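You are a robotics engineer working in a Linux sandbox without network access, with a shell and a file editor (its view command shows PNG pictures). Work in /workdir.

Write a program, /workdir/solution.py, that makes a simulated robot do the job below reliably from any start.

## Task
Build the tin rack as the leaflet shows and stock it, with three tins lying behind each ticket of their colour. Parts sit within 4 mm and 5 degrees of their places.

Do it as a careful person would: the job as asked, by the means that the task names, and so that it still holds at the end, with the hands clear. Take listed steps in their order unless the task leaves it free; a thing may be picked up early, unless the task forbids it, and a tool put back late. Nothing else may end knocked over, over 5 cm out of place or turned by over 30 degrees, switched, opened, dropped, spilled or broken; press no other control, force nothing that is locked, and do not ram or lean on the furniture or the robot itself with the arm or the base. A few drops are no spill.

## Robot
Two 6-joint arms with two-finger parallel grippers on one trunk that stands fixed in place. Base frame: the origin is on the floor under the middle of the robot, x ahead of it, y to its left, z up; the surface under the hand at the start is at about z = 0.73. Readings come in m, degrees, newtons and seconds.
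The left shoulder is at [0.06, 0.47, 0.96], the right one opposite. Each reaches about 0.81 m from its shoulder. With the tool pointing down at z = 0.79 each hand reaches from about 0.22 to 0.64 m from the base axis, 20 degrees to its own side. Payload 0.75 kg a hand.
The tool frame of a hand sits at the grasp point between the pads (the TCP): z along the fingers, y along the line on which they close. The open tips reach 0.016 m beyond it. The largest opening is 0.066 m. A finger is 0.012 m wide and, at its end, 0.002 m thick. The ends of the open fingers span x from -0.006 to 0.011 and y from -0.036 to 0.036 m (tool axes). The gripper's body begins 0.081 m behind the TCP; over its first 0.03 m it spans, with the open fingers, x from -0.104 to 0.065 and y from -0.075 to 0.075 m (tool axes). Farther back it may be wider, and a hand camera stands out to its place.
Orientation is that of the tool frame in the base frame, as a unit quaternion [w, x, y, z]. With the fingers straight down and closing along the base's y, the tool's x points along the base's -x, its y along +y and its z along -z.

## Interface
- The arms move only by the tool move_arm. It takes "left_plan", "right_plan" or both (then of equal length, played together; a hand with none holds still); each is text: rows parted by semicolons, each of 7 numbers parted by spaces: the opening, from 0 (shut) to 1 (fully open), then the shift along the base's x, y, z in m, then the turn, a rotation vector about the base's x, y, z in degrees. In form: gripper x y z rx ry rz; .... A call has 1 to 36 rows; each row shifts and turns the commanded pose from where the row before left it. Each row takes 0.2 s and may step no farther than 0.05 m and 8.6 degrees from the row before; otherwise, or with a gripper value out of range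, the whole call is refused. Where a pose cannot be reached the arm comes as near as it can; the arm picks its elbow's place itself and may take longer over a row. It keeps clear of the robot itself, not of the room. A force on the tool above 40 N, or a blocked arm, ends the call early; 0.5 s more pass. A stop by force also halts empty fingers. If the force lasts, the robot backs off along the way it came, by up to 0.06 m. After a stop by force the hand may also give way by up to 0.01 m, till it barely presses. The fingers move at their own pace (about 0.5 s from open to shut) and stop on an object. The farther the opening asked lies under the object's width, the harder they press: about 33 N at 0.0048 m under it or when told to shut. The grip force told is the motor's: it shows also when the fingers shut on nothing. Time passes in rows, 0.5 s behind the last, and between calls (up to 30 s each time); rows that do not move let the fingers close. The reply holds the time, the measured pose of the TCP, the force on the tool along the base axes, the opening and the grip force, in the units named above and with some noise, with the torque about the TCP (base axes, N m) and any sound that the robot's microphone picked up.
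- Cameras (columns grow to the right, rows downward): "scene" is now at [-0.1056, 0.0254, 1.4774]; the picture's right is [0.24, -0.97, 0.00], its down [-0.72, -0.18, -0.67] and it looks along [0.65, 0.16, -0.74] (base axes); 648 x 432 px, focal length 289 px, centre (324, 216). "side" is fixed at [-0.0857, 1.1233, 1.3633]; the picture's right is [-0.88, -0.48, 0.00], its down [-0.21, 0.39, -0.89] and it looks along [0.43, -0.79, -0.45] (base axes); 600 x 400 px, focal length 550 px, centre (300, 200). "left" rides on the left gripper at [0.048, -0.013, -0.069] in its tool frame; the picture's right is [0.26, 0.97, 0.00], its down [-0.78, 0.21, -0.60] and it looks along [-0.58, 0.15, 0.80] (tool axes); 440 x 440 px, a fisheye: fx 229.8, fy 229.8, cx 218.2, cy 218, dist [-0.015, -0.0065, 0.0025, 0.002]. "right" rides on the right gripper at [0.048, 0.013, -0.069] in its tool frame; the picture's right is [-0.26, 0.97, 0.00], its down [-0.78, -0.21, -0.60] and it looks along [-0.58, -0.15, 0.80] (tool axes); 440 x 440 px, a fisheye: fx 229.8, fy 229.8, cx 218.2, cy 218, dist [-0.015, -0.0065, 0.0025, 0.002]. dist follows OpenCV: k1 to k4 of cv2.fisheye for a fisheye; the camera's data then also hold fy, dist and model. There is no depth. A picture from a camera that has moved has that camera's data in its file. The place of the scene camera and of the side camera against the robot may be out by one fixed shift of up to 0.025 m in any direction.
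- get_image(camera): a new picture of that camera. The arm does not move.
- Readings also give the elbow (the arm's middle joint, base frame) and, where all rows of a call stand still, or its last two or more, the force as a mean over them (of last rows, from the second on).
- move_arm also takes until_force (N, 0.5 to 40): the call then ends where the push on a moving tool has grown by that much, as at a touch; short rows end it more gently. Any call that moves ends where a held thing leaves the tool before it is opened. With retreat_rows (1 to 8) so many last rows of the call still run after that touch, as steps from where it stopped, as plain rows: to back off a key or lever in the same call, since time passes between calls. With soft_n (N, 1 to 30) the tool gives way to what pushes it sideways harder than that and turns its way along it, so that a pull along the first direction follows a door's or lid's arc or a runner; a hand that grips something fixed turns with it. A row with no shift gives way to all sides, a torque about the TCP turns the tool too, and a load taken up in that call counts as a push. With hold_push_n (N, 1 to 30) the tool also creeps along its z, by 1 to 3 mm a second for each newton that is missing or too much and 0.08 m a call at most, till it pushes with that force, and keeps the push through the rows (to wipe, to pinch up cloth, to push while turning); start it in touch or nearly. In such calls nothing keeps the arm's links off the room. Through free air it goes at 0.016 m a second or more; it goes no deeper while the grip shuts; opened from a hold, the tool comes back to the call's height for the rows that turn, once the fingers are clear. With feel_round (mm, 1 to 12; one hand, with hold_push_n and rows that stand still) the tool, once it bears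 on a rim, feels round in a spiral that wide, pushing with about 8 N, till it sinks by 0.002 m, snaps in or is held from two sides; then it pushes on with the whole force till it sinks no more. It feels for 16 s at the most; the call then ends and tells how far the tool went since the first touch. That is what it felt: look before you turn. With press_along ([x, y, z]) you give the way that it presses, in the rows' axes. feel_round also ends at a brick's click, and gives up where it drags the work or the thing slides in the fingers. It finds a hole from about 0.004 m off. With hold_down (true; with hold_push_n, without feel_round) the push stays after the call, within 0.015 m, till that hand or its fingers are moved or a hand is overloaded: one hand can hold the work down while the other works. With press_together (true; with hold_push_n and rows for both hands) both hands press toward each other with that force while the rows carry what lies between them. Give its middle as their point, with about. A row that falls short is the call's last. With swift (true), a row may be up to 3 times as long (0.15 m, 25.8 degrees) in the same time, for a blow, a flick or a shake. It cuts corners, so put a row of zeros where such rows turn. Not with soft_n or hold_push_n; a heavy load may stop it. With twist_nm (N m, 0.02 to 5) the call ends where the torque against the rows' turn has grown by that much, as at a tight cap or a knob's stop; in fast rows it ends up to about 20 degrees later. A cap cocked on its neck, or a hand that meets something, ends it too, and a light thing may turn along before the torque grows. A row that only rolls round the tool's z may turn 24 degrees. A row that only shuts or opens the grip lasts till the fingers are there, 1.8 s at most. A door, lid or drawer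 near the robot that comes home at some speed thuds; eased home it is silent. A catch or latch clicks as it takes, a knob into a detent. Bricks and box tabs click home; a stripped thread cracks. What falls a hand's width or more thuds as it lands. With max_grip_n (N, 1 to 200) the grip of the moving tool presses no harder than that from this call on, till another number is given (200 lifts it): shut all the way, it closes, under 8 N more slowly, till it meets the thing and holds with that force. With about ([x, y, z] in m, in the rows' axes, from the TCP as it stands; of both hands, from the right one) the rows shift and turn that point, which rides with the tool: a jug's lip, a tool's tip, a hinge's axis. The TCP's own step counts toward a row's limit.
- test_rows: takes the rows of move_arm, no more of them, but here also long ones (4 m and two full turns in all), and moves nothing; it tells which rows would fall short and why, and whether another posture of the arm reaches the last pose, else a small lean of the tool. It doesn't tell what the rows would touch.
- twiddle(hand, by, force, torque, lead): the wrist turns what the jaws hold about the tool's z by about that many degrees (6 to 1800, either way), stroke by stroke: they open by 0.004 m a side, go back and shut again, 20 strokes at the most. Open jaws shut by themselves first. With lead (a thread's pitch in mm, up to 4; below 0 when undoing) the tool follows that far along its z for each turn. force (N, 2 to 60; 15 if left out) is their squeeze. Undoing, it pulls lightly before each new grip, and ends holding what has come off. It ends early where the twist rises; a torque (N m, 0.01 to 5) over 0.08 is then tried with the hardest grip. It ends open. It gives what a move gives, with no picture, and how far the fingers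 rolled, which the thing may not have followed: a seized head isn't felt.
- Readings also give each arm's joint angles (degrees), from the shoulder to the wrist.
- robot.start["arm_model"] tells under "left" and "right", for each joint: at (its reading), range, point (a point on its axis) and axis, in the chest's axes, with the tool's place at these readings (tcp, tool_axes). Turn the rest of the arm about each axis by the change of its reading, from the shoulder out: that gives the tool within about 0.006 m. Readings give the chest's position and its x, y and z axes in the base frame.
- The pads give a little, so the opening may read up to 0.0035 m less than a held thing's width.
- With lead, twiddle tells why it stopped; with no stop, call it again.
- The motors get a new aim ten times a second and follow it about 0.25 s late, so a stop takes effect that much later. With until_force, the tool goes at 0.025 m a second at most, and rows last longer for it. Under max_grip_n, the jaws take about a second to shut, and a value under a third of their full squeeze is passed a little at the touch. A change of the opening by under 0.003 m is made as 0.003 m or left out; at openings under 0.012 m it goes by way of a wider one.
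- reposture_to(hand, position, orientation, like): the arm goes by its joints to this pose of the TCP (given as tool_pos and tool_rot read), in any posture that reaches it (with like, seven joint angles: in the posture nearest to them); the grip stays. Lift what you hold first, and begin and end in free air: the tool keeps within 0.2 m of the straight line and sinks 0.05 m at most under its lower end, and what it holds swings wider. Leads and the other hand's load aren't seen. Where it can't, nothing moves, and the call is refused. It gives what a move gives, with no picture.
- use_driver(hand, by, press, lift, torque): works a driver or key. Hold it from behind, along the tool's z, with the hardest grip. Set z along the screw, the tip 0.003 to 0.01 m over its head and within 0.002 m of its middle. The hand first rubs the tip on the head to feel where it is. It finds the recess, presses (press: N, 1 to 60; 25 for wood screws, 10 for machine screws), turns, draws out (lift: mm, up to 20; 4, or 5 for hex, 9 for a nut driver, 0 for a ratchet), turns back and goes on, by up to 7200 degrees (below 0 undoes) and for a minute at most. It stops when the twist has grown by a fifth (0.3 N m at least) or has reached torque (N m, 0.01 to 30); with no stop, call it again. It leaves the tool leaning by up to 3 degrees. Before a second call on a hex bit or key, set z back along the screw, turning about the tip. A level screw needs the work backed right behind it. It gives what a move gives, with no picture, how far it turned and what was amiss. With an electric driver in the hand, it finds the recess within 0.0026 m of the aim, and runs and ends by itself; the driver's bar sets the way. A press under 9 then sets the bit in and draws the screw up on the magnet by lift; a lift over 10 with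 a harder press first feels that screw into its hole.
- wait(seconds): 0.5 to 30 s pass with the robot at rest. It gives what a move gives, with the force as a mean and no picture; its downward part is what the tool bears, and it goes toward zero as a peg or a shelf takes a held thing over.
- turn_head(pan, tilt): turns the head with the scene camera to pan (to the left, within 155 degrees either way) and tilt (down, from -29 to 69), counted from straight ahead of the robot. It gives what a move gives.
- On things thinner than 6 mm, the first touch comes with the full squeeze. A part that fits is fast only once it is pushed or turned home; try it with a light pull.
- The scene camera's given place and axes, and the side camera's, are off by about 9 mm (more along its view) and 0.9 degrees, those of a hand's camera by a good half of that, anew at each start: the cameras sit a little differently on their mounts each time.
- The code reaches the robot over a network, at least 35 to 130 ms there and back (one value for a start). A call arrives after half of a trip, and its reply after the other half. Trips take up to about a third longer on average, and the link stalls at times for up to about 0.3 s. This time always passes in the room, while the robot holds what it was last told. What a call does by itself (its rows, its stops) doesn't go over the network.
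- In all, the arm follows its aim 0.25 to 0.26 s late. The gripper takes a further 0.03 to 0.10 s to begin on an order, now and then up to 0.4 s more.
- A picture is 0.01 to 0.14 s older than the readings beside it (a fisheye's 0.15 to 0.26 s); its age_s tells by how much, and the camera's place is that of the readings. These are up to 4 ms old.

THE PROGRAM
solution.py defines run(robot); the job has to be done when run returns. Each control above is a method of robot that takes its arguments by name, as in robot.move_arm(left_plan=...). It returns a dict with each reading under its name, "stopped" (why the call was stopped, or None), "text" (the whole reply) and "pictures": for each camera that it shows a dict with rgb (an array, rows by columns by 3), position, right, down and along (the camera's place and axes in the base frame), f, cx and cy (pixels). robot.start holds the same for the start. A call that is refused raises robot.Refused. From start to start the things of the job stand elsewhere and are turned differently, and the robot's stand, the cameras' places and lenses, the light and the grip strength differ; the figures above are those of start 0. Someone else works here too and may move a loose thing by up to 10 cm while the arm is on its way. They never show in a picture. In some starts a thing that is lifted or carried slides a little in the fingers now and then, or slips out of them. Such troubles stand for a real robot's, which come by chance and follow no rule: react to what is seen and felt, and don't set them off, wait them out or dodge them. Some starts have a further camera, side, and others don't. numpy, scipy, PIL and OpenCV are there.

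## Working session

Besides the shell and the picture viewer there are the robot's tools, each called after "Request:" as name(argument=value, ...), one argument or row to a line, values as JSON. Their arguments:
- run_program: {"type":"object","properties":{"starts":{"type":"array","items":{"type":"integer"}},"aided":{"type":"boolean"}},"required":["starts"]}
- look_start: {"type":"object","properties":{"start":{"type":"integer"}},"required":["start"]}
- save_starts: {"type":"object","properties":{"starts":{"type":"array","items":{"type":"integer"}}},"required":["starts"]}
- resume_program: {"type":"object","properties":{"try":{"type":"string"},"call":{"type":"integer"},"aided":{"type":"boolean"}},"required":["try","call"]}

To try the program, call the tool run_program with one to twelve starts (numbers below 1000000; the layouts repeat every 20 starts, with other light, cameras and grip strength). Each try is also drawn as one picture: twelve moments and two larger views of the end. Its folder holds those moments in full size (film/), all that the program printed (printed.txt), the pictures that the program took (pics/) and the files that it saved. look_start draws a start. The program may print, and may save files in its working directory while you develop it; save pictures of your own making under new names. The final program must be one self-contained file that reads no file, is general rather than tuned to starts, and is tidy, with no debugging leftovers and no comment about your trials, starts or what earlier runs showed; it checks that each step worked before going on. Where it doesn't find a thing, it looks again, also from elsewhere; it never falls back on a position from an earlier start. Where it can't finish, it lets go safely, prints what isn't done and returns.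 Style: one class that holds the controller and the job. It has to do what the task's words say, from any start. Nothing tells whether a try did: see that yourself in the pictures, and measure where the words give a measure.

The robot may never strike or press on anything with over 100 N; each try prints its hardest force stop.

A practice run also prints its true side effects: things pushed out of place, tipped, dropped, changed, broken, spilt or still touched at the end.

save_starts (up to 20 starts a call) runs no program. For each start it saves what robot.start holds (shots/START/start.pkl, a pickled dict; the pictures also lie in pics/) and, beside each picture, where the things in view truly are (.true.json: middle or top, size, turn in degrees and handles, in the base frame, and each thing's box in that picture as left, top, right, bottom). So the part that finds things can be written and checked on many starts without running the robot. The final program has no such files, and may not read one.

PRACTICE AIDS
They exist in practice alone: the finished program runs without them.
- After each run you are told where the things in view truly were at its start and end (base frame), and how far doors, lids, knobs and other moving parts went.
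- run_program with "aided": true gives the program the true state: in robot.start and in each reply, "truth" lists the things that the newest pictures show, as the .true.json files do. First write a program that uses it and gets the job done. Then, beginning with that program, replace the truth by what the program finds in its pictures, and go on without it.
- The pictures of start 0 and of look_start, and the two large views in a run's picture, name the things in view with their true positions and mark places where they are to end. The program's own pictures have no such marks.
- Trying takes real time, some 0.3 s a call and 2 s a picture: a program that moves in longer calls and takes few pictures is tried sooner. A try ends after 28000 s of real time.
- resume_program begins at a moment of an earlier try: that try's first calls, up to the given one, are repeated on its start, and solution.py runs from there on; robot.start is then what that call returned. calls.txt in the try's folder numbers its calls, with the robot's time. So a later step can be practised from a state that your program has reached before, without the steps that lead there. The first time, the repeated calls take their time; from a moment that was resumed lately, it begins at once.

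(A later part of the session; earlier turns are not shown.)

```bash
cd /workdir && cat src/10_geometry.py src/20_shapes.py
```

```text
"""Builds the tin rack and stocks it, with two arms and their cameras."""
from itertools import product
from types import SimpleNamespace

import cv2
import numpy as np
from scipy.optimize import linear_sum_assignment
from scipy.spatial import ConvexHull
from scipy.spatial.distance import cdist
from scipy.spatial.transform import Rotation

MM = 1e-3
DEG = np.pi / 180
HANDS = ("left", "right")
OTHER = {"left": "right", "right": "left"}


# ---------------------------------------------------------------- rigid motions

def shift(x=0.0, y=0.0, z=0.0):
    """A translation; the arguments may be arrays."""
    x, y, z = np.broadcast_arrays(x, y, z)
    T = np.broadcast_to(np.eye(4), x.shape + (4, 4)).copy()
    T[..., 0, 3], T[..., 1, 3], T[..., 2, 3] = x, y, z
    return T


def turn(axis, angle):
    """A rotation about the axis 0, 1 or 2; the angle may be an array."""
    angle = np.asarray(angle, float)
    i, j = (axis + 1) % 3, (axis + 2) % 3
    T = np.broadcast_to(np.eye(4), angle.shape + (4, 4)).copy()
    T[..., i, i] = T[..., j, j] = np.cos(angle)
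    T[..., j, i] = np.sin(angle)
    T[..., i, j] = -np.sin(angle)
    return T


def inv(T):
    out = T.copy()
    out[..., :3, :3] = np.swapaxes(T[..., :3, :3], -1, -2)
    out[..., :3, 3] = -(out[..., :3, :3] @ T[..., :3, 3:])[..., 0]
    return out


def apply(T, points):
    return np.asarray(points) @ np.swapaxes(T[..., :3, :3], -1, -2) + (
        T[:3, 3] if T.ndim == 2 else T[..., None, :3, 3])


def to_pose(step):
    """The pose made of a shift and a rotation vector."""
    T = shift(*step[:3])
    T[:3, :3] = Rotation.from_rotvec(step[3:]).as_matrix()
    return T


def to_step(T):
    return np.r_[T[:3, 3], Rotation.from_matrix(T[:3, :3]).as_rotvec()]


def difference(A, B):
    """Shift and rotation vector, in the outer axes, that take pose A to pose B."""
    return np.r_[B[:3, 3] - A[:3, 3], Rotation.from_matrix(B[:3, :3] @ A[:3, :3].T).as_rotvec()]


def moved(A, step):
    """The pose A after a shift and a turn about its own origin, both in the outer axes."""
    T = to_pose(step) @ A
    T[:3, 3] = A[:3, 3] + step[:3]
    return T


def blend(A, B, share):
    return moved(A, difference(A, B) * share)


def adjoint(T):
    """Takes a small shift and turn from the frame T to the outer frame."""
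    A = np.kron(np.eye(2), T[:3, :3])
    A[:3, 3:] = np.cross(T[:3, 3], T[:3, :3].T).T
    return A


def unit(v):
    v = np.asarray(v, float)
    return v / (np.linalg.norm(v, axis=-1, keepdims=True) + 1e-12)


# ---------------------------------------------------------------- the arms

UPPER_ARM = (0.06, 0.3)
FOREARM = 0.3
WRIST_TO_TCP = 0.1997
JOINT_AXES = (2, 1, 1, 2, 1, 2)
JOINT_LOW = np.array([-170, -100, 24, -165, 10, -170]) * DEG
JOINT_HIGH = np.array([170, 69, 172, 165, 122, 170]) * DEG
REAL_JOINTS = [0, 1, 3, 4, 5, 6]
FULL_GAP = 0.066
PAD = np.array([3, 0, 10]) * MM

# How far each joint trails its command, as a first guess and how sure that is: by an offset,
# by the lever of the hand's weight, by a load's torque, by friction, and by friction under weight.
LAG = np.array([[0, 0, 0.3, 0.30, 0], [0, 2.5, 0.32, 0.12, 1.38], [0, 2.0, 0.25, 0.14, 0.8],
                [0, 5.2, 0.6, 0.16, 0], [0, 2.0, 0.6, 0.12, 0], [0, 0, 0.6, 0.30, 0]]) * DEG
LAG_DOUBT = np.array([0.12, 0.4, 0.1, 0.08, 0.2]) * DEG
STICK_SLIP = 0.25 * DEG


def links(shoulder, q):
    """The frames after each of the six joints; the last one is the tool's."""
    q = np.asarray(q)
    steps = (shift(*shoulder), np.eye(4), shift(UPPER_ARM[0], 0, UPPER_ARM[1]),
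             shift(z=FOREARM), np.eye(4), shift(z=WRIST_TO_TCP))
    frames, T = [], np.eye(4)
    for j, axis in enumerate(JOINT_AXES):
        T = T @ steps[j] @ turn(axis, q[..., j])
        frames.append(T)
    return frames


def forward(shoulder, q):
    return links(shoulder, q)[-1]


def jacobian(shoulder, q):
    """Shift and turn of the tool, in the base axes, for a turn of each joint."""
    frames = links(shoulder, q)
    axes = np.array([T[:3, axis] for T, axis in zip(frames, JOINT_AXES)])
    levers = frames[-1][:3, 3] - np.array([T[:3, 3] for T in frames])
    return np.vstack([np.cross(axes, levers).T, axes.T])


def inverse(shoulder, T):
    """Joint angles with the elbow up and the wrist bent down, and the wrist's distance."""
    d = T[..., :3, 3] - WRIST_TO_TCP * T[..., :3, 2] - shoulder
    reach = np.linalg.norm(d, axis=-1)
    a, b, offset = np.hypot(*UPPER_ARM), FOREARM, np.arctan2(*UPPER_ARM)
    bend = np.arccos(np.clip((reach ** 2 - a * a - b * b) / (2 * a * b), -1, 1))
    q1 = np.arctan2(d[..., 1], d[..., 0])
    q2 = (np.arctan2(np.hypot(d[..., 0], d[..., 1]), d[..., 2]) - offset
          - np.arctan2(b * np.sin(bend), a + b * np.cos(bend)))
    q3 = offset + bend
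    W = inv(turn(2, q1) @ turn(1, q2 + q3)) @ T
    q4 = np.arctan2(W[..., 1, 2], W[..., 0, 2])
    q5 = np.arccos(np.clip(W[..., 2, 2], -1, 1))
    q6 = np.arctan2(W[..., 2, 1], -W[..., 2, 0])
    return np.stack([q1, q2, q3, q4, q5, q6], -1), reach


def rise(shoulder, q, point):
    """How far a point of the tool's frame rises with a turn of each joint."""
    J = jacobian(shoulder, q)
    return J[2] + np.cross(J[3:].T, forward(shoulder, q)[:3, :3] @ point)[:, 2]


def hand_pose(position, yaw=0.0, pitch=0.0, roll=0.0):
    """A tool pose with the fingers down, then leant back, leant sideways and turned (degrees)."""
    return (shift(*position) @ turn(2, yaw * DEG) @ turn(0, roll * DEG)
            @ turn(1, (180 - pitch) * DEG))


# ---------------------------------------------------------------- shapes
# Sizes are in mm. A part's x runs along it, its z up, and the fingers close along its y.

PLANES = 14
TABLE = 0.73
TRAY_FLOOR = 4
BASE_TOP = 16
POCKET_DEPTH = 12
TAB_DEPTH = 10
TICKET_DEPTH = 14
LANES = {"red": 81, "green": 0, "blue": -81}
SLOTS = (121.5, 40.5, -40.5, -121.5)
TIN_RADIUS = 27


def edge(a, b, face1, face2, dark=0, smooth=0, group=-1):
    """An edge from a to b; the faces are vectors across its two sides.

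    dark is 1 where face 1 is the darker one and -1 where face 2 is. A smooth edge
    shows only as an outline. Edges of one group share their error in a picture.
    """
    return np.r_[np.r_[a, b, face1, face2] * MM, dark, smooth, group]


def extruded(outline, half):
    return [(x, y, z) for x, z in outline for y in (-half, half)]


def cuboid(xs, ys, zs):
    return [(x, y, z) for x in xs for y in ys for z in zs]


def prism_edges(outline, half):
    """The edges of an outline in x and z that is drawn out along y."""
    outline = np.array(outline, float)
    after = np.roll(outline, -1, 0)
    sense = np.sign(np.sum(outline[:, 0] * after[:, 1] - outline[:, 1] * after[:, 0]))
    edges = []
    for z, a, b in zip(np.roll(outline, 1, 0), outline, after):
        dx, dz = unit(b - a) * 8 * sense
        for y in (-half, half):
            edges.append(edge((a[0], y, a[1]), (b[0], y, b[1]), (-dz, 0, dx), (0, -2 * y, 0)))
        edges.append(edge((a[0], -half, a[1]), (a[0], half, a[1]),
                          np.insert(b - a, 1, 0), np.insert(z - a, 1, 0)))
    return edges


def marking(corners, dark=0):
    """The edges of a rectangle that is painted on a face or sunk into it."""
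    c = np.array(corners, float)
    edges = []
    for i in range(4):
        across = c[i - 1] - c[i]
        edges.append(edge(c[i], c[(i + 1) % 4], unit(across) * min(8, np.linalg.norm(across)),
                          -8 * unit(across), dark))
    return edges


def rectangle(x0, x1, y0, y1, z):
    return [(x0, y0, z), (x1, y0, z), (x1, y1, z), (x0, y1, z)]


def patch(xs, ys, zs, colour, count=8):
    """Points on a grid that have one colour."""
    axes = [np.unique(np.linspace(v[0], v[-1], count)) for v in (xs, ys, zs)]
    return [(p, colour) for p in cuboid(*axes)]


def make_shape(edges, solids, colours=(), spacing=12, middle=(0, 0, 0), tilts=(0,), yaws=range(-39, 40, 3), **facts):
    """Edges to see, convex solids that hide and collide, points on their skin, and the ways to lie on the table."""
    planes, skin = [], []
    for corners in solids:
        hull = ConvexHull(np.array(corners, float))
        faces = np.unique(hull.equations.round(6), axis=0) * [1, 1, 1, MM]
        planes.append(np.resize(faces, (PLANES, 4)))
        for a, b, c in hull.points[hull.simplices]:
            n = int(max(np.linalg.norm(v) for v in (a - b, b - c, c - a)) / spacing) + 1
            i, j = np.triu_indices(n + 1)
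            skin.append(a + np.outer(i / n, b - a) + np.outer(1 - j / n, c - a))
    skin = np.vstack([np.vstack(solids)] + skin)
    first = np.unique(np.round(skin / spacing), axis=0, return_index=True)[1]
    skin = skin[np.union1d(first, np.arange(sum(map(len, solids))))]
    edges = np.array(edges).reshape(-1, 15)
    edges[:, 14] = np.where(edges[:, 14] < 0, np.arange(len(edges)), edges[:, 14])
    rests = turn(0, np.array(tilts) * DEG) @ shift(*np.array(middle) * -MM)
    rests[:, 2, 3] -= apply(rests, skin * MM)[..., 2].min(1)
    return SimpleNamespace(
        edges=edges, planes=np.array(planes), skin=skin * MM, middle=np.array(middle) * MM, rests=rests, yaws=yaws,
        bounds=np.array([(np.min(s, 0), np.max(s, 0)) for s in solids], float) * MM,
        spots=np.array([p for p, _ in colours], float).reshape(-1, 3) * MM,
        colours=[c for _, c in colours], **facts)


def make_part(edges, solids, colours, pads, spacing=12, **facts):
    """A shape that is carried; pads lists where the fingers may hold it, as (x, z, cost).

    The hand may lean along it by the pitches, and sideways by the rolls, each with its cost.
    It comes free of its tray after a lift, and can catch on the rack at the ledges' heights.
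    """
    usual = dict(pitches=range(-90, 91, 15), rolls={roll: abs(roll) / 2.5 for roll in range(-20, 21, 5)},
                 turnover=np.eye(4), opening=22, lift=45, tilts=(0, 30, -30, 60, -60, 90, -90), yaws=range(0, 360, 4))
    return make_shape(edges, solids, colours, spacing, pads=pads, **{**usual, **facts})


def ramp_top(x):
    return 16.8 + (x + 95.5) * 0.1803


def divider_top(x):
    return np.interp(x, (-106.7, -94.7, 76.5), (40.1, 52.1, 85.7))


def base_shape():
    outline = [(-123.7, 0), (120, 0), (120, BASE_TOP), (-123.7, BASE_TOP)]
    edges = prism_edges(outline, 135)
    edges.append(edge((-112.4, -135, BASE_TOP), (-112.4, 135, BASE_TOP), (8, 0, 0), (-8, 0, 0), 1))
    for y in LANES.values():
        edges += marking(rectangle(-108, 108, y - 25.5, y + 25.5, BASE_TOP))
    for y in SLOTS:
        for x in (-65, 45):
            edges += marking(rectangle(x - 20.5, x + 20.5, y - 3.3, y + 3.3, BASE_TOP), 1)
    colours = (patch((-100, 110), (-125, 125), (BASE_TOP,), "brown")
               + patch((-118,), (-125, 125), (BASE_TOP,), "white", 24)
               + patch((-140,), (-125, 125), (0,), "wood", 12)
               + patch((-100, 110), (-146,), (0,), "wood") + patch((-100, 110), (146,), (0,), "wood"))
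    return make_shape(edges, [extruded(outline, 135)], colours, 40)


def tray_shape(first_clip):
    edges, x, y = [], 174.5, 139.2
    for z, inset in ((9, 0), (0, 1)):
        corners = np.array(rectangle(inset - x, x - inset, inset - y, y - inset, z), float)
        for i in range(4):
            a, b = corners[i], corners[(i + 1) % 4]
            along, inward = 16 * unit(b - a), 8 * unit(corners[i - 1] - a)
            edges.append(edge(a + along, b - along, inward, (0, 0, 9 - 2 * z), 1, 1))
    colours = patch((8 - x, x - 8), (8 - y, y - 8), (TRAY_FLOOR,), "teal", 16)
    for side in (-1, 1):
        colours += patch((-x, x), (side * (y + 12),), (0,), "wood", 12)
        for end in (-1, 1):
            colours += patch((end * (x + 15), end * (x + 70)), (side * (y - 25), side * (y - 8)), (0,), "not teal", 3)
    clips = [cuboid((first_clip, 163), ys, (0, 30)) for ys in ((72, 88), (-68, -52))]
    return make_shape(edges, [cuboid((2 - x, x - 2), (2 - y, y - 2), (0, TRAY_FLOOR))] + clips, colours, 60)


def leaflet_shape():
    half, top = 210, (110, 275)
    sheet = [(0, -half, 0), (0, half, 0), (top[0], half, top[1]), (top[0], -half, top[1])]
    colours = [((top[0] * s, y, top[1] * s), "white")
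               for s in (0.04, 0.1, 0.3, 0.5) for y in np.linspace(12 - half, half - 12, 16)]
    colours += patch((-15,), (-half, half), (0,), "wood", 24)
    for side in (-1, 1):
        colours += patch((0, 40), (side * (half + 20),), (0,), "wood", 6)
    return make_shape(marking(sheet, -1), [extruded([(0, 0), top, (top[0] + 60, 0)], half)], colours, 80)


def ramp_shape():
    wedge = [(-95.5, ramp_top(-95.5)), (107.5, ramp_top(107.5)), (107.5, 2.7)]
    lip = [(-107.5, 2.7), (-107.5, 58), (-95.5, 58)]
    edges = prism_edges(lip + wedge, 25) + marking(rectangle(-102.9, -100.1, -20.5, 20.5, 54), 1)
    solids = [extruded(wedge + [(-95.5, 2.7)], 25), extruded(lip + [(-95.5, 2.7)], 25)]
    colours = [((x, y, ramp_top(x)), "wood") for x in np.linspace(-80, 100, 8) for y in (-17, 17)]
    pads = [(x, ramp_top(x) - depth, cost) for x in np.arange(-26.5, 66, 13) for depth, cost in ((15, 0), (8, 0.3))]
    return make_part(edges, solids, colours, pads, width=50, opening=62, middle=(12.5, 0, 20), weight=2.2,
                     lift=30, ledges=[POCKET_DEPTH], tilts=(0, 90, -90), rolls={0: 0, -5: 0.8, 5: 0.8, -10: 3, 10: 3})


def divider_shape():
    front = [(-106.7, 0), (-106.7, 40.1), (-94.7, 52.1), (76.5, 85.7), (92.8, 85.7), (95.75, 80.7)]
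    floor = [(95.75, 67.7), (102.45, 67.7)]
    back = [(102.45, 80.7), (105.4, 85.7), (116.3, 85.7), (116.3, 0)]
    tabs = [[(x + 20, 0), (x + 20, 1 - TAB_DEPTH), (x - 20, 1 - TAB_DEPTH), (x - 20, 0)] for x in (45, -65)]
    pieces = [front + [(95.75, 0)], floor + [(90, 0), (108, 0)], back + [(102.45, 0)]] + tabs
    colours = [((x, 0, divider_top(x)), "wood") for x in np.linspace(-90, 85, 10)]
    pads = [(x, divider_top(x) - depth, cost) for x in range(-85, 76, 20) for depth, cost in ((22, 0), (11, 0.25))]
    return make_part(prism_edges(front + floor + back + tabs[0] + tabs[1], 3), [extruded(p, 3) for p in pieces],
                     colours, pads, width=6, middle=(15, 0, 35), weight=0.6, ledges=[TAB_DEPTH])


def header_shape():
    outline, half = [(133.5, 0), (133.5, 56.5), (-133.5, 56.5), (-133.5, 0)], 3.33
    for x in SLOTS[::-1]:
        outline += [(x - 5.5, 0), (x - half, 6), (x - half, 17.5), (x + half, 17.5), (x + half, 6), (x + 5.5, 0)]
    label = [(-100, -3.2, 35.8), (100, -3.2, 35.8), (100, -3.2, 53), (-100, -3.2, 53)]
    solids = [cuboid((-133.5, 133.5), (-3, 3), (17.5, 56.5))]
    solids += [cuboid(xs, (-3, 3), (0, 30))
               for xs in ((-133.5, -127), (-116, -46), (-35, 35), (46, 116), (127, 133.5))]
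    pads = [(x, 56.5 - depth, cost) for x in range(-100, 101, 20) for depth, cost in ((18, 0), (9, 0.25))]
    return make_part(prism_edges(outline, 3) + marking(label, 1), solids, patch((-120, 120), (-3.2,), (26,), "wood", 10),
                     pads, width=6, middle=(0, 0, 29), weight=0.5, ledges=[35.5, 18])


def ticket_shape():
    outline = [(-20, 36), (-20, 5), (-17, 0), (17, 0), (20, 5), (20, 36)]
    colours = sum((patch((-14, 14), (y,), (15, 21), "label", 3) for y in (-1.1, 1.1)), [])
    pads = [(x, z, cost + abs(x) / 60) for x in (-13, 0, 13) for z, cost in ((30, 0), (33, 0.5))]
    return make_part(prism_edges(outline, 1), [extruded(outline, 1)], colours, pads, 8, width=2, opening=18,
                     middle=(0, 0, 18), weight=0.03, lift=35, ledges=[TICKET_DEPTH], pitches=range(-90, 91, 10),
                     yaws=range(0, 180, 12))


def tin_shape():
    angles = np.arange(24) * 15 * DEG
    ring = np.c_[0 * angles, np.cos(angles), np.sin(angles)] * TIN_RADIUS
    x = np.array([1.0, 0, 0])
    edges = []
    for z, a, b in zip(np.roll(ring, 1, 0), ring, np.roll(ring, -1, 0)):
        edges.append(edge(a - 30 * x, a + 30 * x, b - a, z - a, smooth=1, group=len(edges)))
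        for k, end in enumerate((-x, x)):
            edges.append(edge(a + 35 * end, b + 35 * end, -8 * end, -0.3 * a, group=1 + 3 * k))
            edges.append(edge(a + 24 * end, b + 24 * end, -8 * end, 3 * end, 1, group=2 + 3 * k))
            edges.append(edge(a + 26.6 * end, b + 26.6 * end, 3.5 * end, -3 * end, 1, group=3 + 3 * k))
    colours = [(a + s * x, "label") for a in ring[::2] for s in (-21, -12, 0, 12, 21)]
    return make_part(edges, [np.vstack([ring[::2] - 35 * x, ring[::2] + 35 * x])], colours,
                     [(0, -2, 0), (-15, -2, 0.1), (15, -2, 0.1)], width=54, opening=66, middle=(0, 0, 0), weight=1.7,
                     pitches=range(-45, 46, 15), rolls={roll: (roll / 50) ** 2 for roll in range(-40, 41, 10)},
                     turnover=turn(0, np.pi), lift=30, ledges=[48], tilts=(0,), yaws=range(-180, 0, 9))


def finger_shape(side):
    corners = [(x, side * y, z) for z, xs, thick in ((16, (-3, 9), 2.5), (-45, (-24, 30), 30), (-81, (-19, 24), 30))
               for x in xs for y in (0, thick)]
    return make_shape([], [corners], spacing=7)


def palm_shape():
    return make_shape([], [cuboid((-20, 25), (-75, 75), (-97, -76)), cuboid((-104, -55), (-25, 25), (-130, -90)),
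                           cuboid((-55, 28), (-30, 30), (-135, -97)), cuboid((-28, 28), (-30, 30), (-225, -135))],
                      spacing=16)


SHAPES = {
    "base": base_shape(), "leaflet": leaflet_shape(),
    "parts tray": tray_shape(74), "tins tray": tray_shape(95),
    "ramp": ramp_shape(), "divider": divider_shape(), "header": header_shape(),
    "ticket": ticket_shape(), "tin": tin_shape(),
}
FINGERS = {side: finger_shape(side) for side in (-1, 1)}
PALM = palm_shape()
LENS = make_shape([], [cuboid((-12, 12), (-12, 12), (-14, 9)), cuboid((-30, 5), (-10, 10), (-40, -14))], spacing=10)
LENS_PLACE = np.array([48, 0, -69]) * MM
HAND_BALLS = ((3, 3, 10, 8), (3, 5, -5, 13), (3, 8, -25, 20), (3, 10, -50, 28), (2, 0, -87, 26), (2, 50, -87, 26),
              (48, 13, -72, 17), (32, 0, -97, 22), (-80, 0, -110, 32), (-35, 0, -116, 28), (0, 0, -150, 38),
              (0, 0, -200, 38))
FOREARM_LINK = make_shape([], [cuboid((-27, 27), (-32, 32), (-25, 300))], spacing=40)
UPPER_LINK = make_shape([], [cuboid((-25, 45), (-45, 45), (-30, 325))], spacing=60)
MOUNTS = [[(60 + 115 * np.cos(angle), y + 115 * np.sin(angle), z) for angle in np.arange(8) * 45 * DEG for z in (0, 1020)]
          for y in (-470, 470)]
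ROOM = make_shape([], [cuboid((-300, 190), (-900, 900), (0, 840)), cuboid((0, 1500), (-1500, 1500), (0, 730)), *MOUNTS],
                  spacing=5000)


def at(x, y, z, yaw=0):
    return shift(x * MM, y * MM, z * MM) @ turn(2, yaw * DEG)


# What each tray holds, and where.
KIT = {
    "parts tray": [("ramp", at(78 * i - 135.3, 21, TRAY_FLOOR, -90)) for i in range(3)]
    + [("ticket", at(78 * i - 135.3, -119, TRAY_FLOOR)) for i in range(3)]
    + [("divider", at(36 * i + 81.7, 4.4, TRAY_FLOOR + TAB_DEPTH, -90)) for i in range(3)],
    "tins tray": [("tin", at(84 * i - 134.6, 90 * j + 0.6, TRAY_FLOOR + TIN_RADIUS, -90))
                  for i in range(3) for j in (1, 0, -1)]
    + [("header", at(102, 0.6, TRAY_FLOOR + 0.4, -90)), ("divider", at(150.3, 5.4, TRAY_FLOOR + TAB_DEPTH, -90))],
}
```

```bash
cd /workdir && cat src/40_estimate.py src/65_find.py src/x_dev.py src/x_full.py
```

```text
# ---------------------------------------------------------------- the controller and the job

def spread(shifts, turns):
    """Six standard deviations, from mm and degrees."""
    return np.r_[np.broadcast_to(shifts, 3) * MM, np.broadcast_to(turns, 3) * DEG]


ARM_ERROR = np.array([1.0, 1.5, 1.5, 2.2, 2.2, 2.5]) * DEG
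ARM_DRIFT = spread(0.9, 0.25)
SLIDE = spread((1.5, 0, 1.5), (0, 1.5, 0))
WOBBLE = spread(0.1, 0.15)
NUDGE = spread((1.5, 1.5, 0), (0, 0, 0.5))
GOOD_MATCH = 0.35
HANDOVER = 1.2
BACK_OFF = 0.05
RELEASE = 9
PUSH = 7 * MM


def seats(kind):
    """The places of a kind of part on the base, from left to right."""
    floor = BASE_TOP - POCKET_DEPTH
    return {"ramp": [at(0, y, floor) for y in LANES.values()],
            "divider": [at(0, y, BASE_TOP) for y in SLOTS],
            "header": [at(99.1, 0, BASE_TOP + 50.2, -90)],
            "ticket": [at(-101.5, y, floor + 58 - TICKET_DEPTH, -90) for y in LANES.values()]}[kind]


def tin_seat(colour, row):
    x = -95.5 + TIN_RADIUS * (1 + 1.968 * row)
    return at(x, LANES[colour], BASE_TOP - POCKET_DEPTH + ramp_top(x) + 1.016 * TIN_RADIUS, -90)


class RackBuilder:
    """Keeps one Kalman filter over the arms' errors and all things' poses, and does the job by it."""

    def __init__(self, robot):
        self.robot = robot
        self.reply = robot.start
        self.random = np.random.default_rng(0)
        self.covariance = np.zeros((0, 0))
        self.frames, self.arms, self.things = {}, {}, {}
        self.seated, self.views = {}, {}
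        self.grasps = {kind: make_grasps(shape) for kind, shape in SHAPES.items() if hasattr(shape, "pads")}
        self.head = camera_pose(robot.start["pictures"]["scene"])
        self.add_frame("scene camera", "head", np.eye(4), spread(14, 0.7))
        for hand in HANDS:
            self.add_arm(hand)

    # ------------------------------------------------------------ the estimate

    def add_states(self, deviations):
        size = len(self.covariance)
        self.covariance = np.pad(self.covariance, (0, 6))
        self.covariance[size:, size:] = np.diag(deviations ** 2)
        return slice(size, size + 6)

    def add_frame(self, name, parent, local, deviations):
        self.frames[name] = SimpleNamespace(parent=parent, local=local, index=self.add_states(deviations))

    def add_thing(self, name, kind, parent, local, deviations):
        self.add_frame(name, parent, local, deviations)
        self.things[name] = SimpleNamespace(kind=kind, shape=SHAPES[kind], votes=dict.fromkeys(LANES, 0.0),
                                            origin=self.pose(name), doubtful=False, misses=0, searches=0)

    def add_arm(self, hand):
        start = self.robot.start
        model = start["arm_model"][hand]
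        shoulder = np.array(model["point"][1]) + start["chest position"]
        angles = inverse(shoulder, self.read_pose(hand))[0]
        signs = np.sign(np.sum(jacobian(shoulder, angles)[3:].T * np.array(model["axis"])[REAL_JOINTS], 1))
        mount = inv(self.read_pose(hand)) @ camera_pose(start["pictures"][hand])
        self.arms[hand] = SimpleNamespace(
            shoulder=shoulder, signs=signs, mount=mount, angles=angles, aim=self.read_pose(hand),
            lag=LAG.copy(), lag_doubt=np.tile(np.diag(LAG_DOUBT ** 2), (6, 1, 1)),
            error=np.zeros(6), index=self.add_states(ARM_ERROR), opening=FULL_GAP, gap=FULL_GAP, held=None)
        self.add_frame(hand, hand + " arm", np.eye(4), ARM_DRIFT)
        self.add_frame(hand + " camera", hand, mount, spread(3.5, 0.35))

    def pose(self, name):
        if name is None:
            return np.eye(4)
        if name == "head":
            return self.head
        if name.endswith(" arm"):
            hand = name.split()[0]
            return forward(self.arms[hand].shoulder, self.joints(hand))
        return self.pose(self.frames[name].parent) @ self.frames[name].local

    def joints(self, hand):
        return self.arms[hand].angles + self.arms[hand].error

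    def sensitivity(self, name):
        """How a frame moves, about the base's origin, with each state of the filter."""
        if name in self.frames:
            J = self.sensitivity(self.frames[name].parent)
            J[:, self.frames[name].index] = adjoint(self.pose(name))
            return J
        J = np.zeros((6, len(self.covariance)))
        if name and name.endswith(" arm"):
            hand = name.split()[0]
            arm = self.arms[hand]
            J[:, arm.index] = adjoint(shift(*self.pose(name)[:3, 3])) @ jacobian(arm.shoulder, self.joints(hand))
        return J

    def uncertainty(self, name, against):
        """The standard deviations of one frame against another, in its own axes."""
        J = adjoint(inv(self.pose(name))) @ (self.sensitivity(name) - self.sensitivity(against))
        return np.sqrt(np.diag(J @ self.covariance @ J.T))

    def remember(self):
        return ({name: frame.local for name, frame in self.frames.items()},
                {hand: arm.error for hand, arm in self.arms.items()})

    def correct(self, memory, change):
        """Sets the estimate to a remembered one, changed by a vector of the filter's states."""
        steps = change.reshape(-1, 6)
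        moves = shift(*steps[:, :3].T)
        moves[:, :3, :3] = Rotation.from_rotvec(steps[:, 3:]).as_matrix()
        for name, frame in self.frames.items():
            frame.local = memory[0][name] @ moves[frame.index.start // 6]
        for hand, arm in self.arms.items():
            arm.error = memory[1][hand] + change[arm.index]

    def snapshot(self):
        return self.remember(), self.covariance.copy()

    def go_back(self, snapshot):
        self.correct(snapshot[0], np.zeros(len(self.covariance)))
        self.covariance = snapshot[1].copy()

    def loosen(self, name, deviations, pivot=np.eye(4)):
        """Admits that a frame may have shifted along, and turned about, the axes of a pivot on it."""
        A, index = adjoint(pivot), self.frames[name].index
        self.covariance[index, index] += A @ np.diag(deviations ** 2) @ A.T

    def fade(self, name, share):
        index = self.frames[name].index
        self.covariance[index] *= share
        self.covariance[:, index] *= share

    def hang(self, name, parent, symmetry=np.eye(4)):
        """Makes a thing ride on another frame from now on, where it is and as surely as it is known."""
        frame, T, F = self.frames[name], self.pose(name) @ symmetry, np.eye(len(self.covariance))
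        F[frame.index] = adjoint(inv(T)) @ (self.sensitivity(name) - self.sensitivity(parent))
        self.covariance = F @ self.covariance @ F.T
        frame.parent, frame.local = parent, inv(self.pose(parent)) @ T

    def assume(self, name, local, deviations, axes=range(6), pivot=np.eye(4)):
        """Puts a thing at a pose on its parent along some of a pivot's six axes, whatever was known of them."""
        frame, chosen = self.frames[name], np.isin(range(6), axes)
        step = to_step(inv(local @ pivot) @ frame.local @ pivot)
        frame.local = local @ pivot @ to_pose(step * ~chosen) @ inv(pivot)
        F = np.eye(len(self.covariance))
        F[frame.index, frame.index] = adjoint(pivot) @ np.diag(~chosen) @ adjoint(inv(pivot))
        self.covariance = F @ self.covariance @ F.T
        self.loosen(name, deviations * chosen, pivot)

    def read_pose(self, hand):
        T = shift(*self.reply[hand + "_tool_pos"])
        T[:3, :3] = Rotation.from_quat(np.roll(self.reply[hand + "_tool_rot"], -1)).as_matrix()
        return T

    def read_angles(self, hand):
        """The coarse joint readings, sharpened by the reading of the tool's pose."""
        arm, precision = self.arms[hand], spread(0.1, 0.07)
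        angles = np.array(self.reply[hand + "_joint angles"])[REAL_JOINTS] * DEG * arm.signs
        J = jacobian(arm.shoulder, angles) / precision[:, None]
        miss = difference(forward(arm.shoulder, angles), self.read_pose(hand)) / precision
        return angles + np.linalg.solve(J.T @ J + np.eye(6) / (0.05 * DEG) ** 2, J.T @ miss)

    def take_reply(self, reply):
        """Reads the arms; what is known of a hand's own drift fades as it moves."""
        self.reply = reply
        for hand, arm in self.arms.items():
            before, arm.angles = arm.angles, self.read_angles(hand)
            arm.gap = reply[hand + "_finger_gap"]
            way = np.linalg.norm(arm.angles - before)
            if way > 0.3 * DEG:
                share = 0.97 * np.exp(-way / (90 * DEG))
                self.frames[hand].local = to_pose(share * to_step(self.frames[hand].local))
                self.fade(hand, share)
                self.loosen(hand, ARM_DRIFT * np.sqrt(1 - share ** 2))

    def hand_pieces(self, hand, tool, gap):
        """The two fingers, the palm and the lens of a hand, as (name, shape, pose)."""
        lens = shift(*self.arms[hand].mount[:3, 3])
        pieces = [("finger", FINGERS[side], tool @ shift(y=side * gap / 2)) for side in (-1, 1)]
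        return pieces + [("palm", PALM, tool), (hand + " lens", LENS, tool @ lens)]

    def arm_pieces(self, hand, joints=None, gap=None):
        arm = self.arms[hand]
        frames = links(arm.shoulder, self.joints(hand) if joints is None else joints)
        tool = frames[5] @ self.frames[hand].local
        return self.hand_pieces(hand, tool, arm.gap if gap is None else gap) + [
            ("arm", FOREARM_LINK, frames[2]), ("arm", UPPER_LINK, frames[1])]

    def thing_pieces(self, without=()):
        return [(name, thing.shape, self.pose(name)) for name, thing in self.things.items() if name not in without]

    def family(self, name):
        """A thing and all that is known to stand on it."""
        return [name] + [other for other, thing in self.things.items()
                         if self.frames[other].parent == name and not thing.doubtful]

    def middle(self, name):
        return apply(self.pose(name), self.things[name].shape.middle)

    def holder(self, name):
        return next((hand for hand, arm in self.arms.items() if arm.held == name), None)

    def pads_on(self, hand, name):
        """The frame between a hand's pads, in a thing's frame."""
        return inv(self.pose(name)) @ self.pose(hand) @ shift(*PAD)

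    def colour(self, name):
        votes = self.things[name].votes
        return max(votes, key=votes.get)

    # ------------------------------------------------------------ finding a thing again

    def unexplained(self, view, name):
        """The picture's edge maps without the edges of the other things and of the arms."""
        to_camera, known = inv(self.pose(view.camera)), np.zeros(view.usable.shape, np.uint8)
        others = [other for other in self.things if other not in self.family(name) and not self.things[other].doubtful]
        known[pixel_index(view, self.sample(view, others, 1.5).pixels)] = 1
        for piece in self.arm_pieces("left") + self.arm_pieces("right"):
            points = apply(to_camera, skin([piece]))
            points = points[unit(points)[:, 2] > 0.2]
            if len(points) > 2 and piece[0] != view.camera.replace("camera", "lens"):
                cv2.fillConvexPoly(known, cv2.convexHull(project(view, points).astype(np.int32)), 1)
        free = cv2.dilate(known, np.ones((5, 5), np.uint8)) == 0
        return edge_maps(SimpleNamespace(image=view.image, usable=view.usable & free, maps={}), 3)

    def likeness(self, view, name):
        """How well each pixel has a part's colour; labels count double, to make up for lids and lettering."""
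        maps, kind = colour_maps(view.image, TABLE_WOOD), self.things[name].kind
        if kind in ("tin", "ticket"):
            return 2 * cv2.morphologyEx(maps[self.colour(name)], cv2.MORPH_CLOSE, np.ones((5, 5), np.uint8))
        return 1 - np.maximum(maps["teal"], maps["label"]) * hasattr(SHAPES[kind], "pads")

    def coloured(self, view, name):
        """How far a thing's outline in the picture is filled with its colour."""
        pixels = self.sample(view, [name], 5).pixels
        return filling(view, self.likeness(view, name), pixels) if len(pixels) else 0.0

    def resting_places(self, name, around):
        """The poses in which a thing may lie near a point, tile by tile, each with the shifts that cover its tile."""
        shape, ground = self.things[name].shape, solids(self.thing_pieces(self.family(name)))
        steps, levels = np.arange(-48, 49, 6) * MM, np.arange(1, 100, 2) * MM
        for x, y in product((-0.1, 0, 0.1), repeat=2):
            places = np.array(cuboid(around[0] + x + steps, around[1] + y + steps, [TABLE]))
            inside = clearance(places[:, None, None] + np.outer(levels, (0, 0, 1))[:, None], ground) < 0
            places[:, 2] += (inside * levels).max(1)
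            centre = np.median(places, 0)
            for rest, yaw in product(shape.rests, shape.yaws):
                yield shift(*centre) @ turn(2, yaw * DEG) @ rest, places - centre

    def sightings(self, view, name, places):
        """Those of the places at which a thing would best account for the picture's unexplained edges."""
        maps, to_camera = self.unexplained(view, name), inv(self.pose(view.camera))
        members = [("", self.things[part].shape, inv(self.pose(name)) @ self.pose(part)) for part in self.family(name)]
        body, likeness, found, best = solids(members).planes, self.likeness(view, name), [], []
        for T, shifts in places:
            samples = [edge_samples(view, shape, to_camera @ T @ local, 8) for _, shape, local in members]
            points = np.vstack([apply(member[2], edges[0]) for member, edges in zip(members, samples)])
            shown = ~hidden(inv(to_camera @ T)[:3, 3], points, body, np.full(len(body), -0.4 * MM))
            if shown.sum() >= 8:
                directions = direction_index(np.vstack([edges[1] for edges in samples])[shown])
                pixels = project(view, apply(to_camera, apply(T, points[shown]) + shifts[:, None]))
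                scores = (maps[(directions, *pixel_index(view, pixels))] - 0.2).sum(1) / np.sqrt(shown.sum())
                scores *= filling(view, likeness, pixels)
                found.append((scores.max(), shift(*shifts[scores.argmax()]) @ T))
        for _, T in sorted(found, key=lambda sighting: -sighting[0]):
            if len(best) < 16 and all(np.linalg.norm(difference(T, other) / spread(12, 12)) > 1 for other in best):
                best.append(T)
        return best

    def plausible(self, name):
        """Whether a thing, as estimated, is neither sunk in the table nor in a part whose place is sure."""
        points = apply(self.pose(name), self.things[name].shape.skin)
        unsure = [other for other, thing in self.things.items() if thing.doubtful or not hasattr(thing.shape, "pads")]
        parts = self.thing_pieces(unsure + self.family(name)) + [("table", ROOM, np.eye(4))]
        return clearance(points, solids(parts)) > -7 * MM

    def evidence(self, view, name):
        """Fits a thing with all that stands on it; tells by how many edge points that beats a chance match."""
        count, share = overall(self.fit(view, self.family(name)))
        leaning = 0.15 < abs(self.pose(name)[2, 1]) < 0.97
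        return count * (share * self.coloured(view, name) - 0.58) * (1 - 0.3 * leaning) if self.plausible(name) else -1e3

    def best_fit(self, view, name, poses):
        """The evidence for the best fit that starts from one of the poses, and the estimate after it."""
        before, shape, fits = self.snapshot(), self.things[name].shape, []
        leeway = spread(4, (8, 4, 4)) if hasattr(shape, "pads") else spread((5, 5, 0.2), (0.03, 0.03, 2))
        for T in poses:
            self.assume(name, inv(self.pose(self.frames[name].parent)) @ T, leeway, pivot=shift(*shape.middle))
            fits.append((self.evidence(view, name), self.snapshot()))
            self.go_back(before)
        return max(fits, key=lambda fit: fit[0])

    def look_down_at(self, point, turn_by, elevation, distance):
        """A picture of a point on the table by the nearest free hand that gets there, or None."""
        free = [hand for hand in HANDS if not self.arms[hand].held]
        for hand in sorted(free, key=lambda hand: abs(self.arms[hand].shoulder[1] - point[1])):
            way = point - self.arms[hand].shoulder
            azimuth = np.arctan2(way[1], way[0]) / DEG + turn_by
            wishes = [(azimuth + swing, elevation + tilt, distance + back, 12) for tilt in (0, -12, 12, -25)
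                      for back in (0, 0.05, -0.04) for swing in (0, -20, 20)]
            if OTHER[hand] in free and np.linalg.norm((self.pose(OTHER[hand])[:3, 3] - point)[:2]) < 0.25:
                self.park(OTHER[hand])
            if self.visit(hand, point, wishes):
                return self.look(hand)
        return None

    def find_again(self, name, *guesses):
        """Searches from where a thing was outwards, until two views agree on its pose; tells whether they did."""
        thing, guesses = self.things[name], [self.pose(name), *guesses]
        thing.searches += 1
        places = [apply(T, thing.shape.middle) * (1, 1, 0) + (0, 0, TABLE + 0.02) for T in guesses]
        grid = np.array(cuboid((0.36, 0.58), np.arange(-0.55, 0.56, 0.22), [TABLE + 0.02]))
        for around in places + sorted(grid, key=lambda point: np.linalg.norm(point - places[0])):
            sighted, blanks = False, 0
            for turn_by, elevation in ((0, 65), (45, 50), (-45, 50), (0, 40), (25, 75), (-25, 60)):
                distance = 0.19 if sighted and thing.kind in ("tin", "ticket") else 0.26
                view = blanks < 2 + sighted and self.look_down_at(around, turn_by, elevation, distance)
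                if not view:
                    continue
                poses = guesses + self.sightings(view, name, self.resting_places(name, around))
                best, estimate = self.best_fit(view, name, poses)
                before = self.snapshot()
                if sighted and self.evidence(view, name) > max(0.75 * best, 2):
                    thing.doubtful, thing.misses = False, 0
                    return True
                self.go_back(estimate if best >= 2 else before)
                if best >= 2:
                    sighted, around = True, self.middle(name)
                blanks += best < 2
        return False


# ---- development only
import pickle, time, copy, os
np.set_printoptions(linewidth=200, suppress=True, precision=1)
STATE = ('covariance', 'frames', 'arms', 'things', 'seated', 'head', 'random')
fmt = lambda d: '%s%s' % (d[:3] * 1e3, d[3:] / DEG)


class Counted:
    def __init__(s, robot, n=0):
        s.r = robot; s.start = robot.start; s.Refused = robot.Refused; s.n = n
    def __getattr__(s, k):
        f = getattr(s.r, k)
        def g(**kw):
            s.n += 1
            return f(**kw)
        return g


class Dev(RackBuilder):
    def __init__(s, robot):
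        super().__init__(Counted(robot)); s.moves = []; s.notes = []; s.pics = 0; s.t0 = time.process_time(); s.out = open('dev.txt', 'w', buffering=1)
    def say(s, *a):
        print('[%d %.0f]' % (s.robot.n, s.reply['t']), *a, file=s.out)
    def state(s):
        d = {k: getattr(s, k) for k in STATE}
        d['things'] = {n: SimpleNamespace(**{**vars(t), 'shape': None}) for n, t in s.things.items()}
        d['views'] = {n: SimpleNamespace(camera=v.camera, focal=v.focal, centre=v.centre, dist=v.dist) for n, v in s.views.items()}
        d['reply'] = {k: v for k, v in s.reply.items() if k != 'pictures'}
        return d
    def restore(s, d):
        for k, v in copy.deepcopy(d).items(): setattr(s, k, v)
        for t in s.things.values(): t.shape = SHAPES[t.kind]
        for n, v in getattr(s, 'views', {}).items():
            s.views[n] = make_view(dict(rgb=np.zeros((440, 440, 3) if v.dist is not None else (432, 648, 3)), cx=v.centre[0], cy=v.centre[1], dist=v.dist, f=v.focal), v.camera)
    def mark(s, tag):
        pickle.dump(s.state(), open('state_%d.pkl' % s.robot.n, 'wb')); s.say('MARK', tag)
    def take_picture(s, camera):
        r = s.robot.get_image(camera=camera); s.picture = r['pictures'][camera]; s.truth = r.get('truth')
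        real = s.robot; s.robot = SimpleNamespace(get_image=lambda camera: r)
        v = super().take_picture(camera); s.robot = real
        return v
    def study(s, view, single=()):
        s.pics += 1; before = copy.deepcopy(s.state()); C = s.pose(view.camera); t = time.process_time()
        old = {n: s.frames[n].local for n in (*single, 'base')}
        super().study(view, single)
        pickle.dump(dict(before=before, after=s.state(), picture=s.picture, camera=view.camera, single=single, matches=view.matches, call=s.robot.n, truth=s.truth), open('look_%d.pkl' % s.robot.n, 'wb'))
        f = lambda d: '%s%s' % (d[:3] * 1e3, d[3:] / DEG)
        s.say('look', view.camera.split()[0], '%.1fs' % (time.process_time() - t), 'cam', f(difference(C, s.pose(view.camera))),
              ' '.join('%s:%d/%.2f' % (n.replace(' ', ''), c, m) for n, (c, m) in view.matches.items() if c >= 25 and (m < 0.5 or n == 'base') or n in single),
              *[n + f(to_step(inv(old[n]) @ s.frames[n].local)) for n in old if abs(to_step(inv(old[n]) @ s.frames[n].local)).max() > 6e-4], 'off ' + fmt(s.offset(*s.way)) if s.way else '')
    def take_reply(s, r):
        super().take_reply(r)
        extra = [l for l in r['text'].split('\n') if l.split(':')[0] not in r and l.strip()]
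        if r['stopped'] or extra: s.say('TEXT', r['stopped'], extra)
    def drive(s, hand, path, pace=1.0, touching=False):
        a = s.arms[hand]; q0 = a.angles; lag = a.lag; goal = path[-1] - a.error
        ok = super().drive(hand, path, pace, touching)
        e = difference(forward(a.shoulder, goal), forward(a.shoulder, a.angles))
        s.moves.append(dict(hand=hand, q0=q0, path=np.array(path) - a.error, cmd=inverse(a.shoulder, a.aim)[0], q=a.angles, lag=lag, local=s.frames[a.held].local if a.held else None, shoulder=a.shoulder, touching=touching, held=a.held, pace=pace, force=s.reply[hand + '_contact_force'], call=s.robot.n))
        s.say(hand[0], 'touch' if touching else 'move', (s.pose(hand)[:3, 3] * 1e3).round().astype(int), 'err', e[:3] * 1e3, e[3:] / DEG, 'F', np.array(s.reply[hand + '_contact_force']), 'gap %.1f' % (a.gap * 1e3), '' if ok else 'FAILED', 'off ' + fmt(s.offset(*s.way)) if s.way and a.held else '')
        return ok
    def describe(s, G):
        p = apply(G, PAD) * 1e3
        return 'u%.1f y%.1f z%.1f p%.1f%s' % (*p, np.degrees(np.arctan2(G[0, 2], -G[2, 2])), 'f' if G[1, 1] < 0 else '')
    def take(s, hand, name, grasp, roll, *a):
        s.say('TAKE', hand, name, s.describe(grasp), 'roll', roll); ok = super().take(hand, name, grasp, roll, *a)
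        s.say('took' if ok else 'MISSED', 'gap %.1f force %.0f' % (s.arms[hand].gap * 1e3, s.reply[hand + '_finger_force']), s.describe(inv(s.frames[name].local)) if ok else ''); return ok
    def place(s, hand, name, seat, way):
        s.say('PLACE', hand, name, s.describe(inv(s.frames[name].local))); s.way = (name, way); r = super().place(hand, name, seat, way); s.way = None; return r
    way = None
    def find_again(s, name, *g):
        s.mark('search ' + name); old = s.pose(name); ok = super().find_again(name, *g)
        s.say('FOUND' if ok else 'NOT FOUND', name, 'moved', fmt(difference(old, s.pose(name))), 'at', fmt(to_step(s.pose(name)))); s.notes.append('search %s@%d%s' % (name, s.robot.n, '' if ok else ' FAILED')); return ok
    def best_fit(s, view, name, poses):
        r = super().best_fit(view, name, poses); s.say('best fit %.1f' % r[0], fmt(to_step(s.pose(s.frames[name].parent) @ r[1][0][0][name]))); return r
    def best_stand(s):
        t = time.process_time(); T = super().best_stand(); s.say('STAND', fmt(to_step(s.pose('base'))), '->', fmt(to_step(inv(s.pose('base')) @ T)), '%.0fs' % (time.process_time() - t)); return T
    def lose(s, hand, name):
        s.say('LOST', name); s.notes.append('slip %s@%d' % (name, s.robot.n)); super().lose(hand, name)
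    def check_rack(s):
        s.mark('check'); before = dict(s.seated); ok = super().check_rack()
        s.say('CHECK', ok, [n for n in before if n not in s.seated])
        for n, T in before.items(): s.say('  final', n, fmt(s.offset(n, T)))
        return ok
    def bring(s, name, seat):
        s.mark('bring %s to y=%d' % (name, seat[1, 3] * 1e3)); t = s.reply['t']
        try: super().bring(name, seat)
        finally: s.say('DONE' if name in s.seated else 'NOT DONE', name, fmt(s.offset(name, seat)), '%.0fs' % (s.reply['t'] - t))
    def finish(s):
        pickle.dump(s.moves, open('moves.pkl', 'wb')); s.mark('end')
        print('cpu %.0f pics %d' % (time.process_time() - s.t0, s.pics), *s.notes)


def run(robot):
    b = Dev(robot)
    try:
        b.work()
        print('all done')
    except RuntimeError as e:
        print('gave up:', e); b.say('GAVE UP', e)
        for c in ('left', 'right', 'scene'): b.look(c)
    finally:
        b.leave(); b.finish()
```

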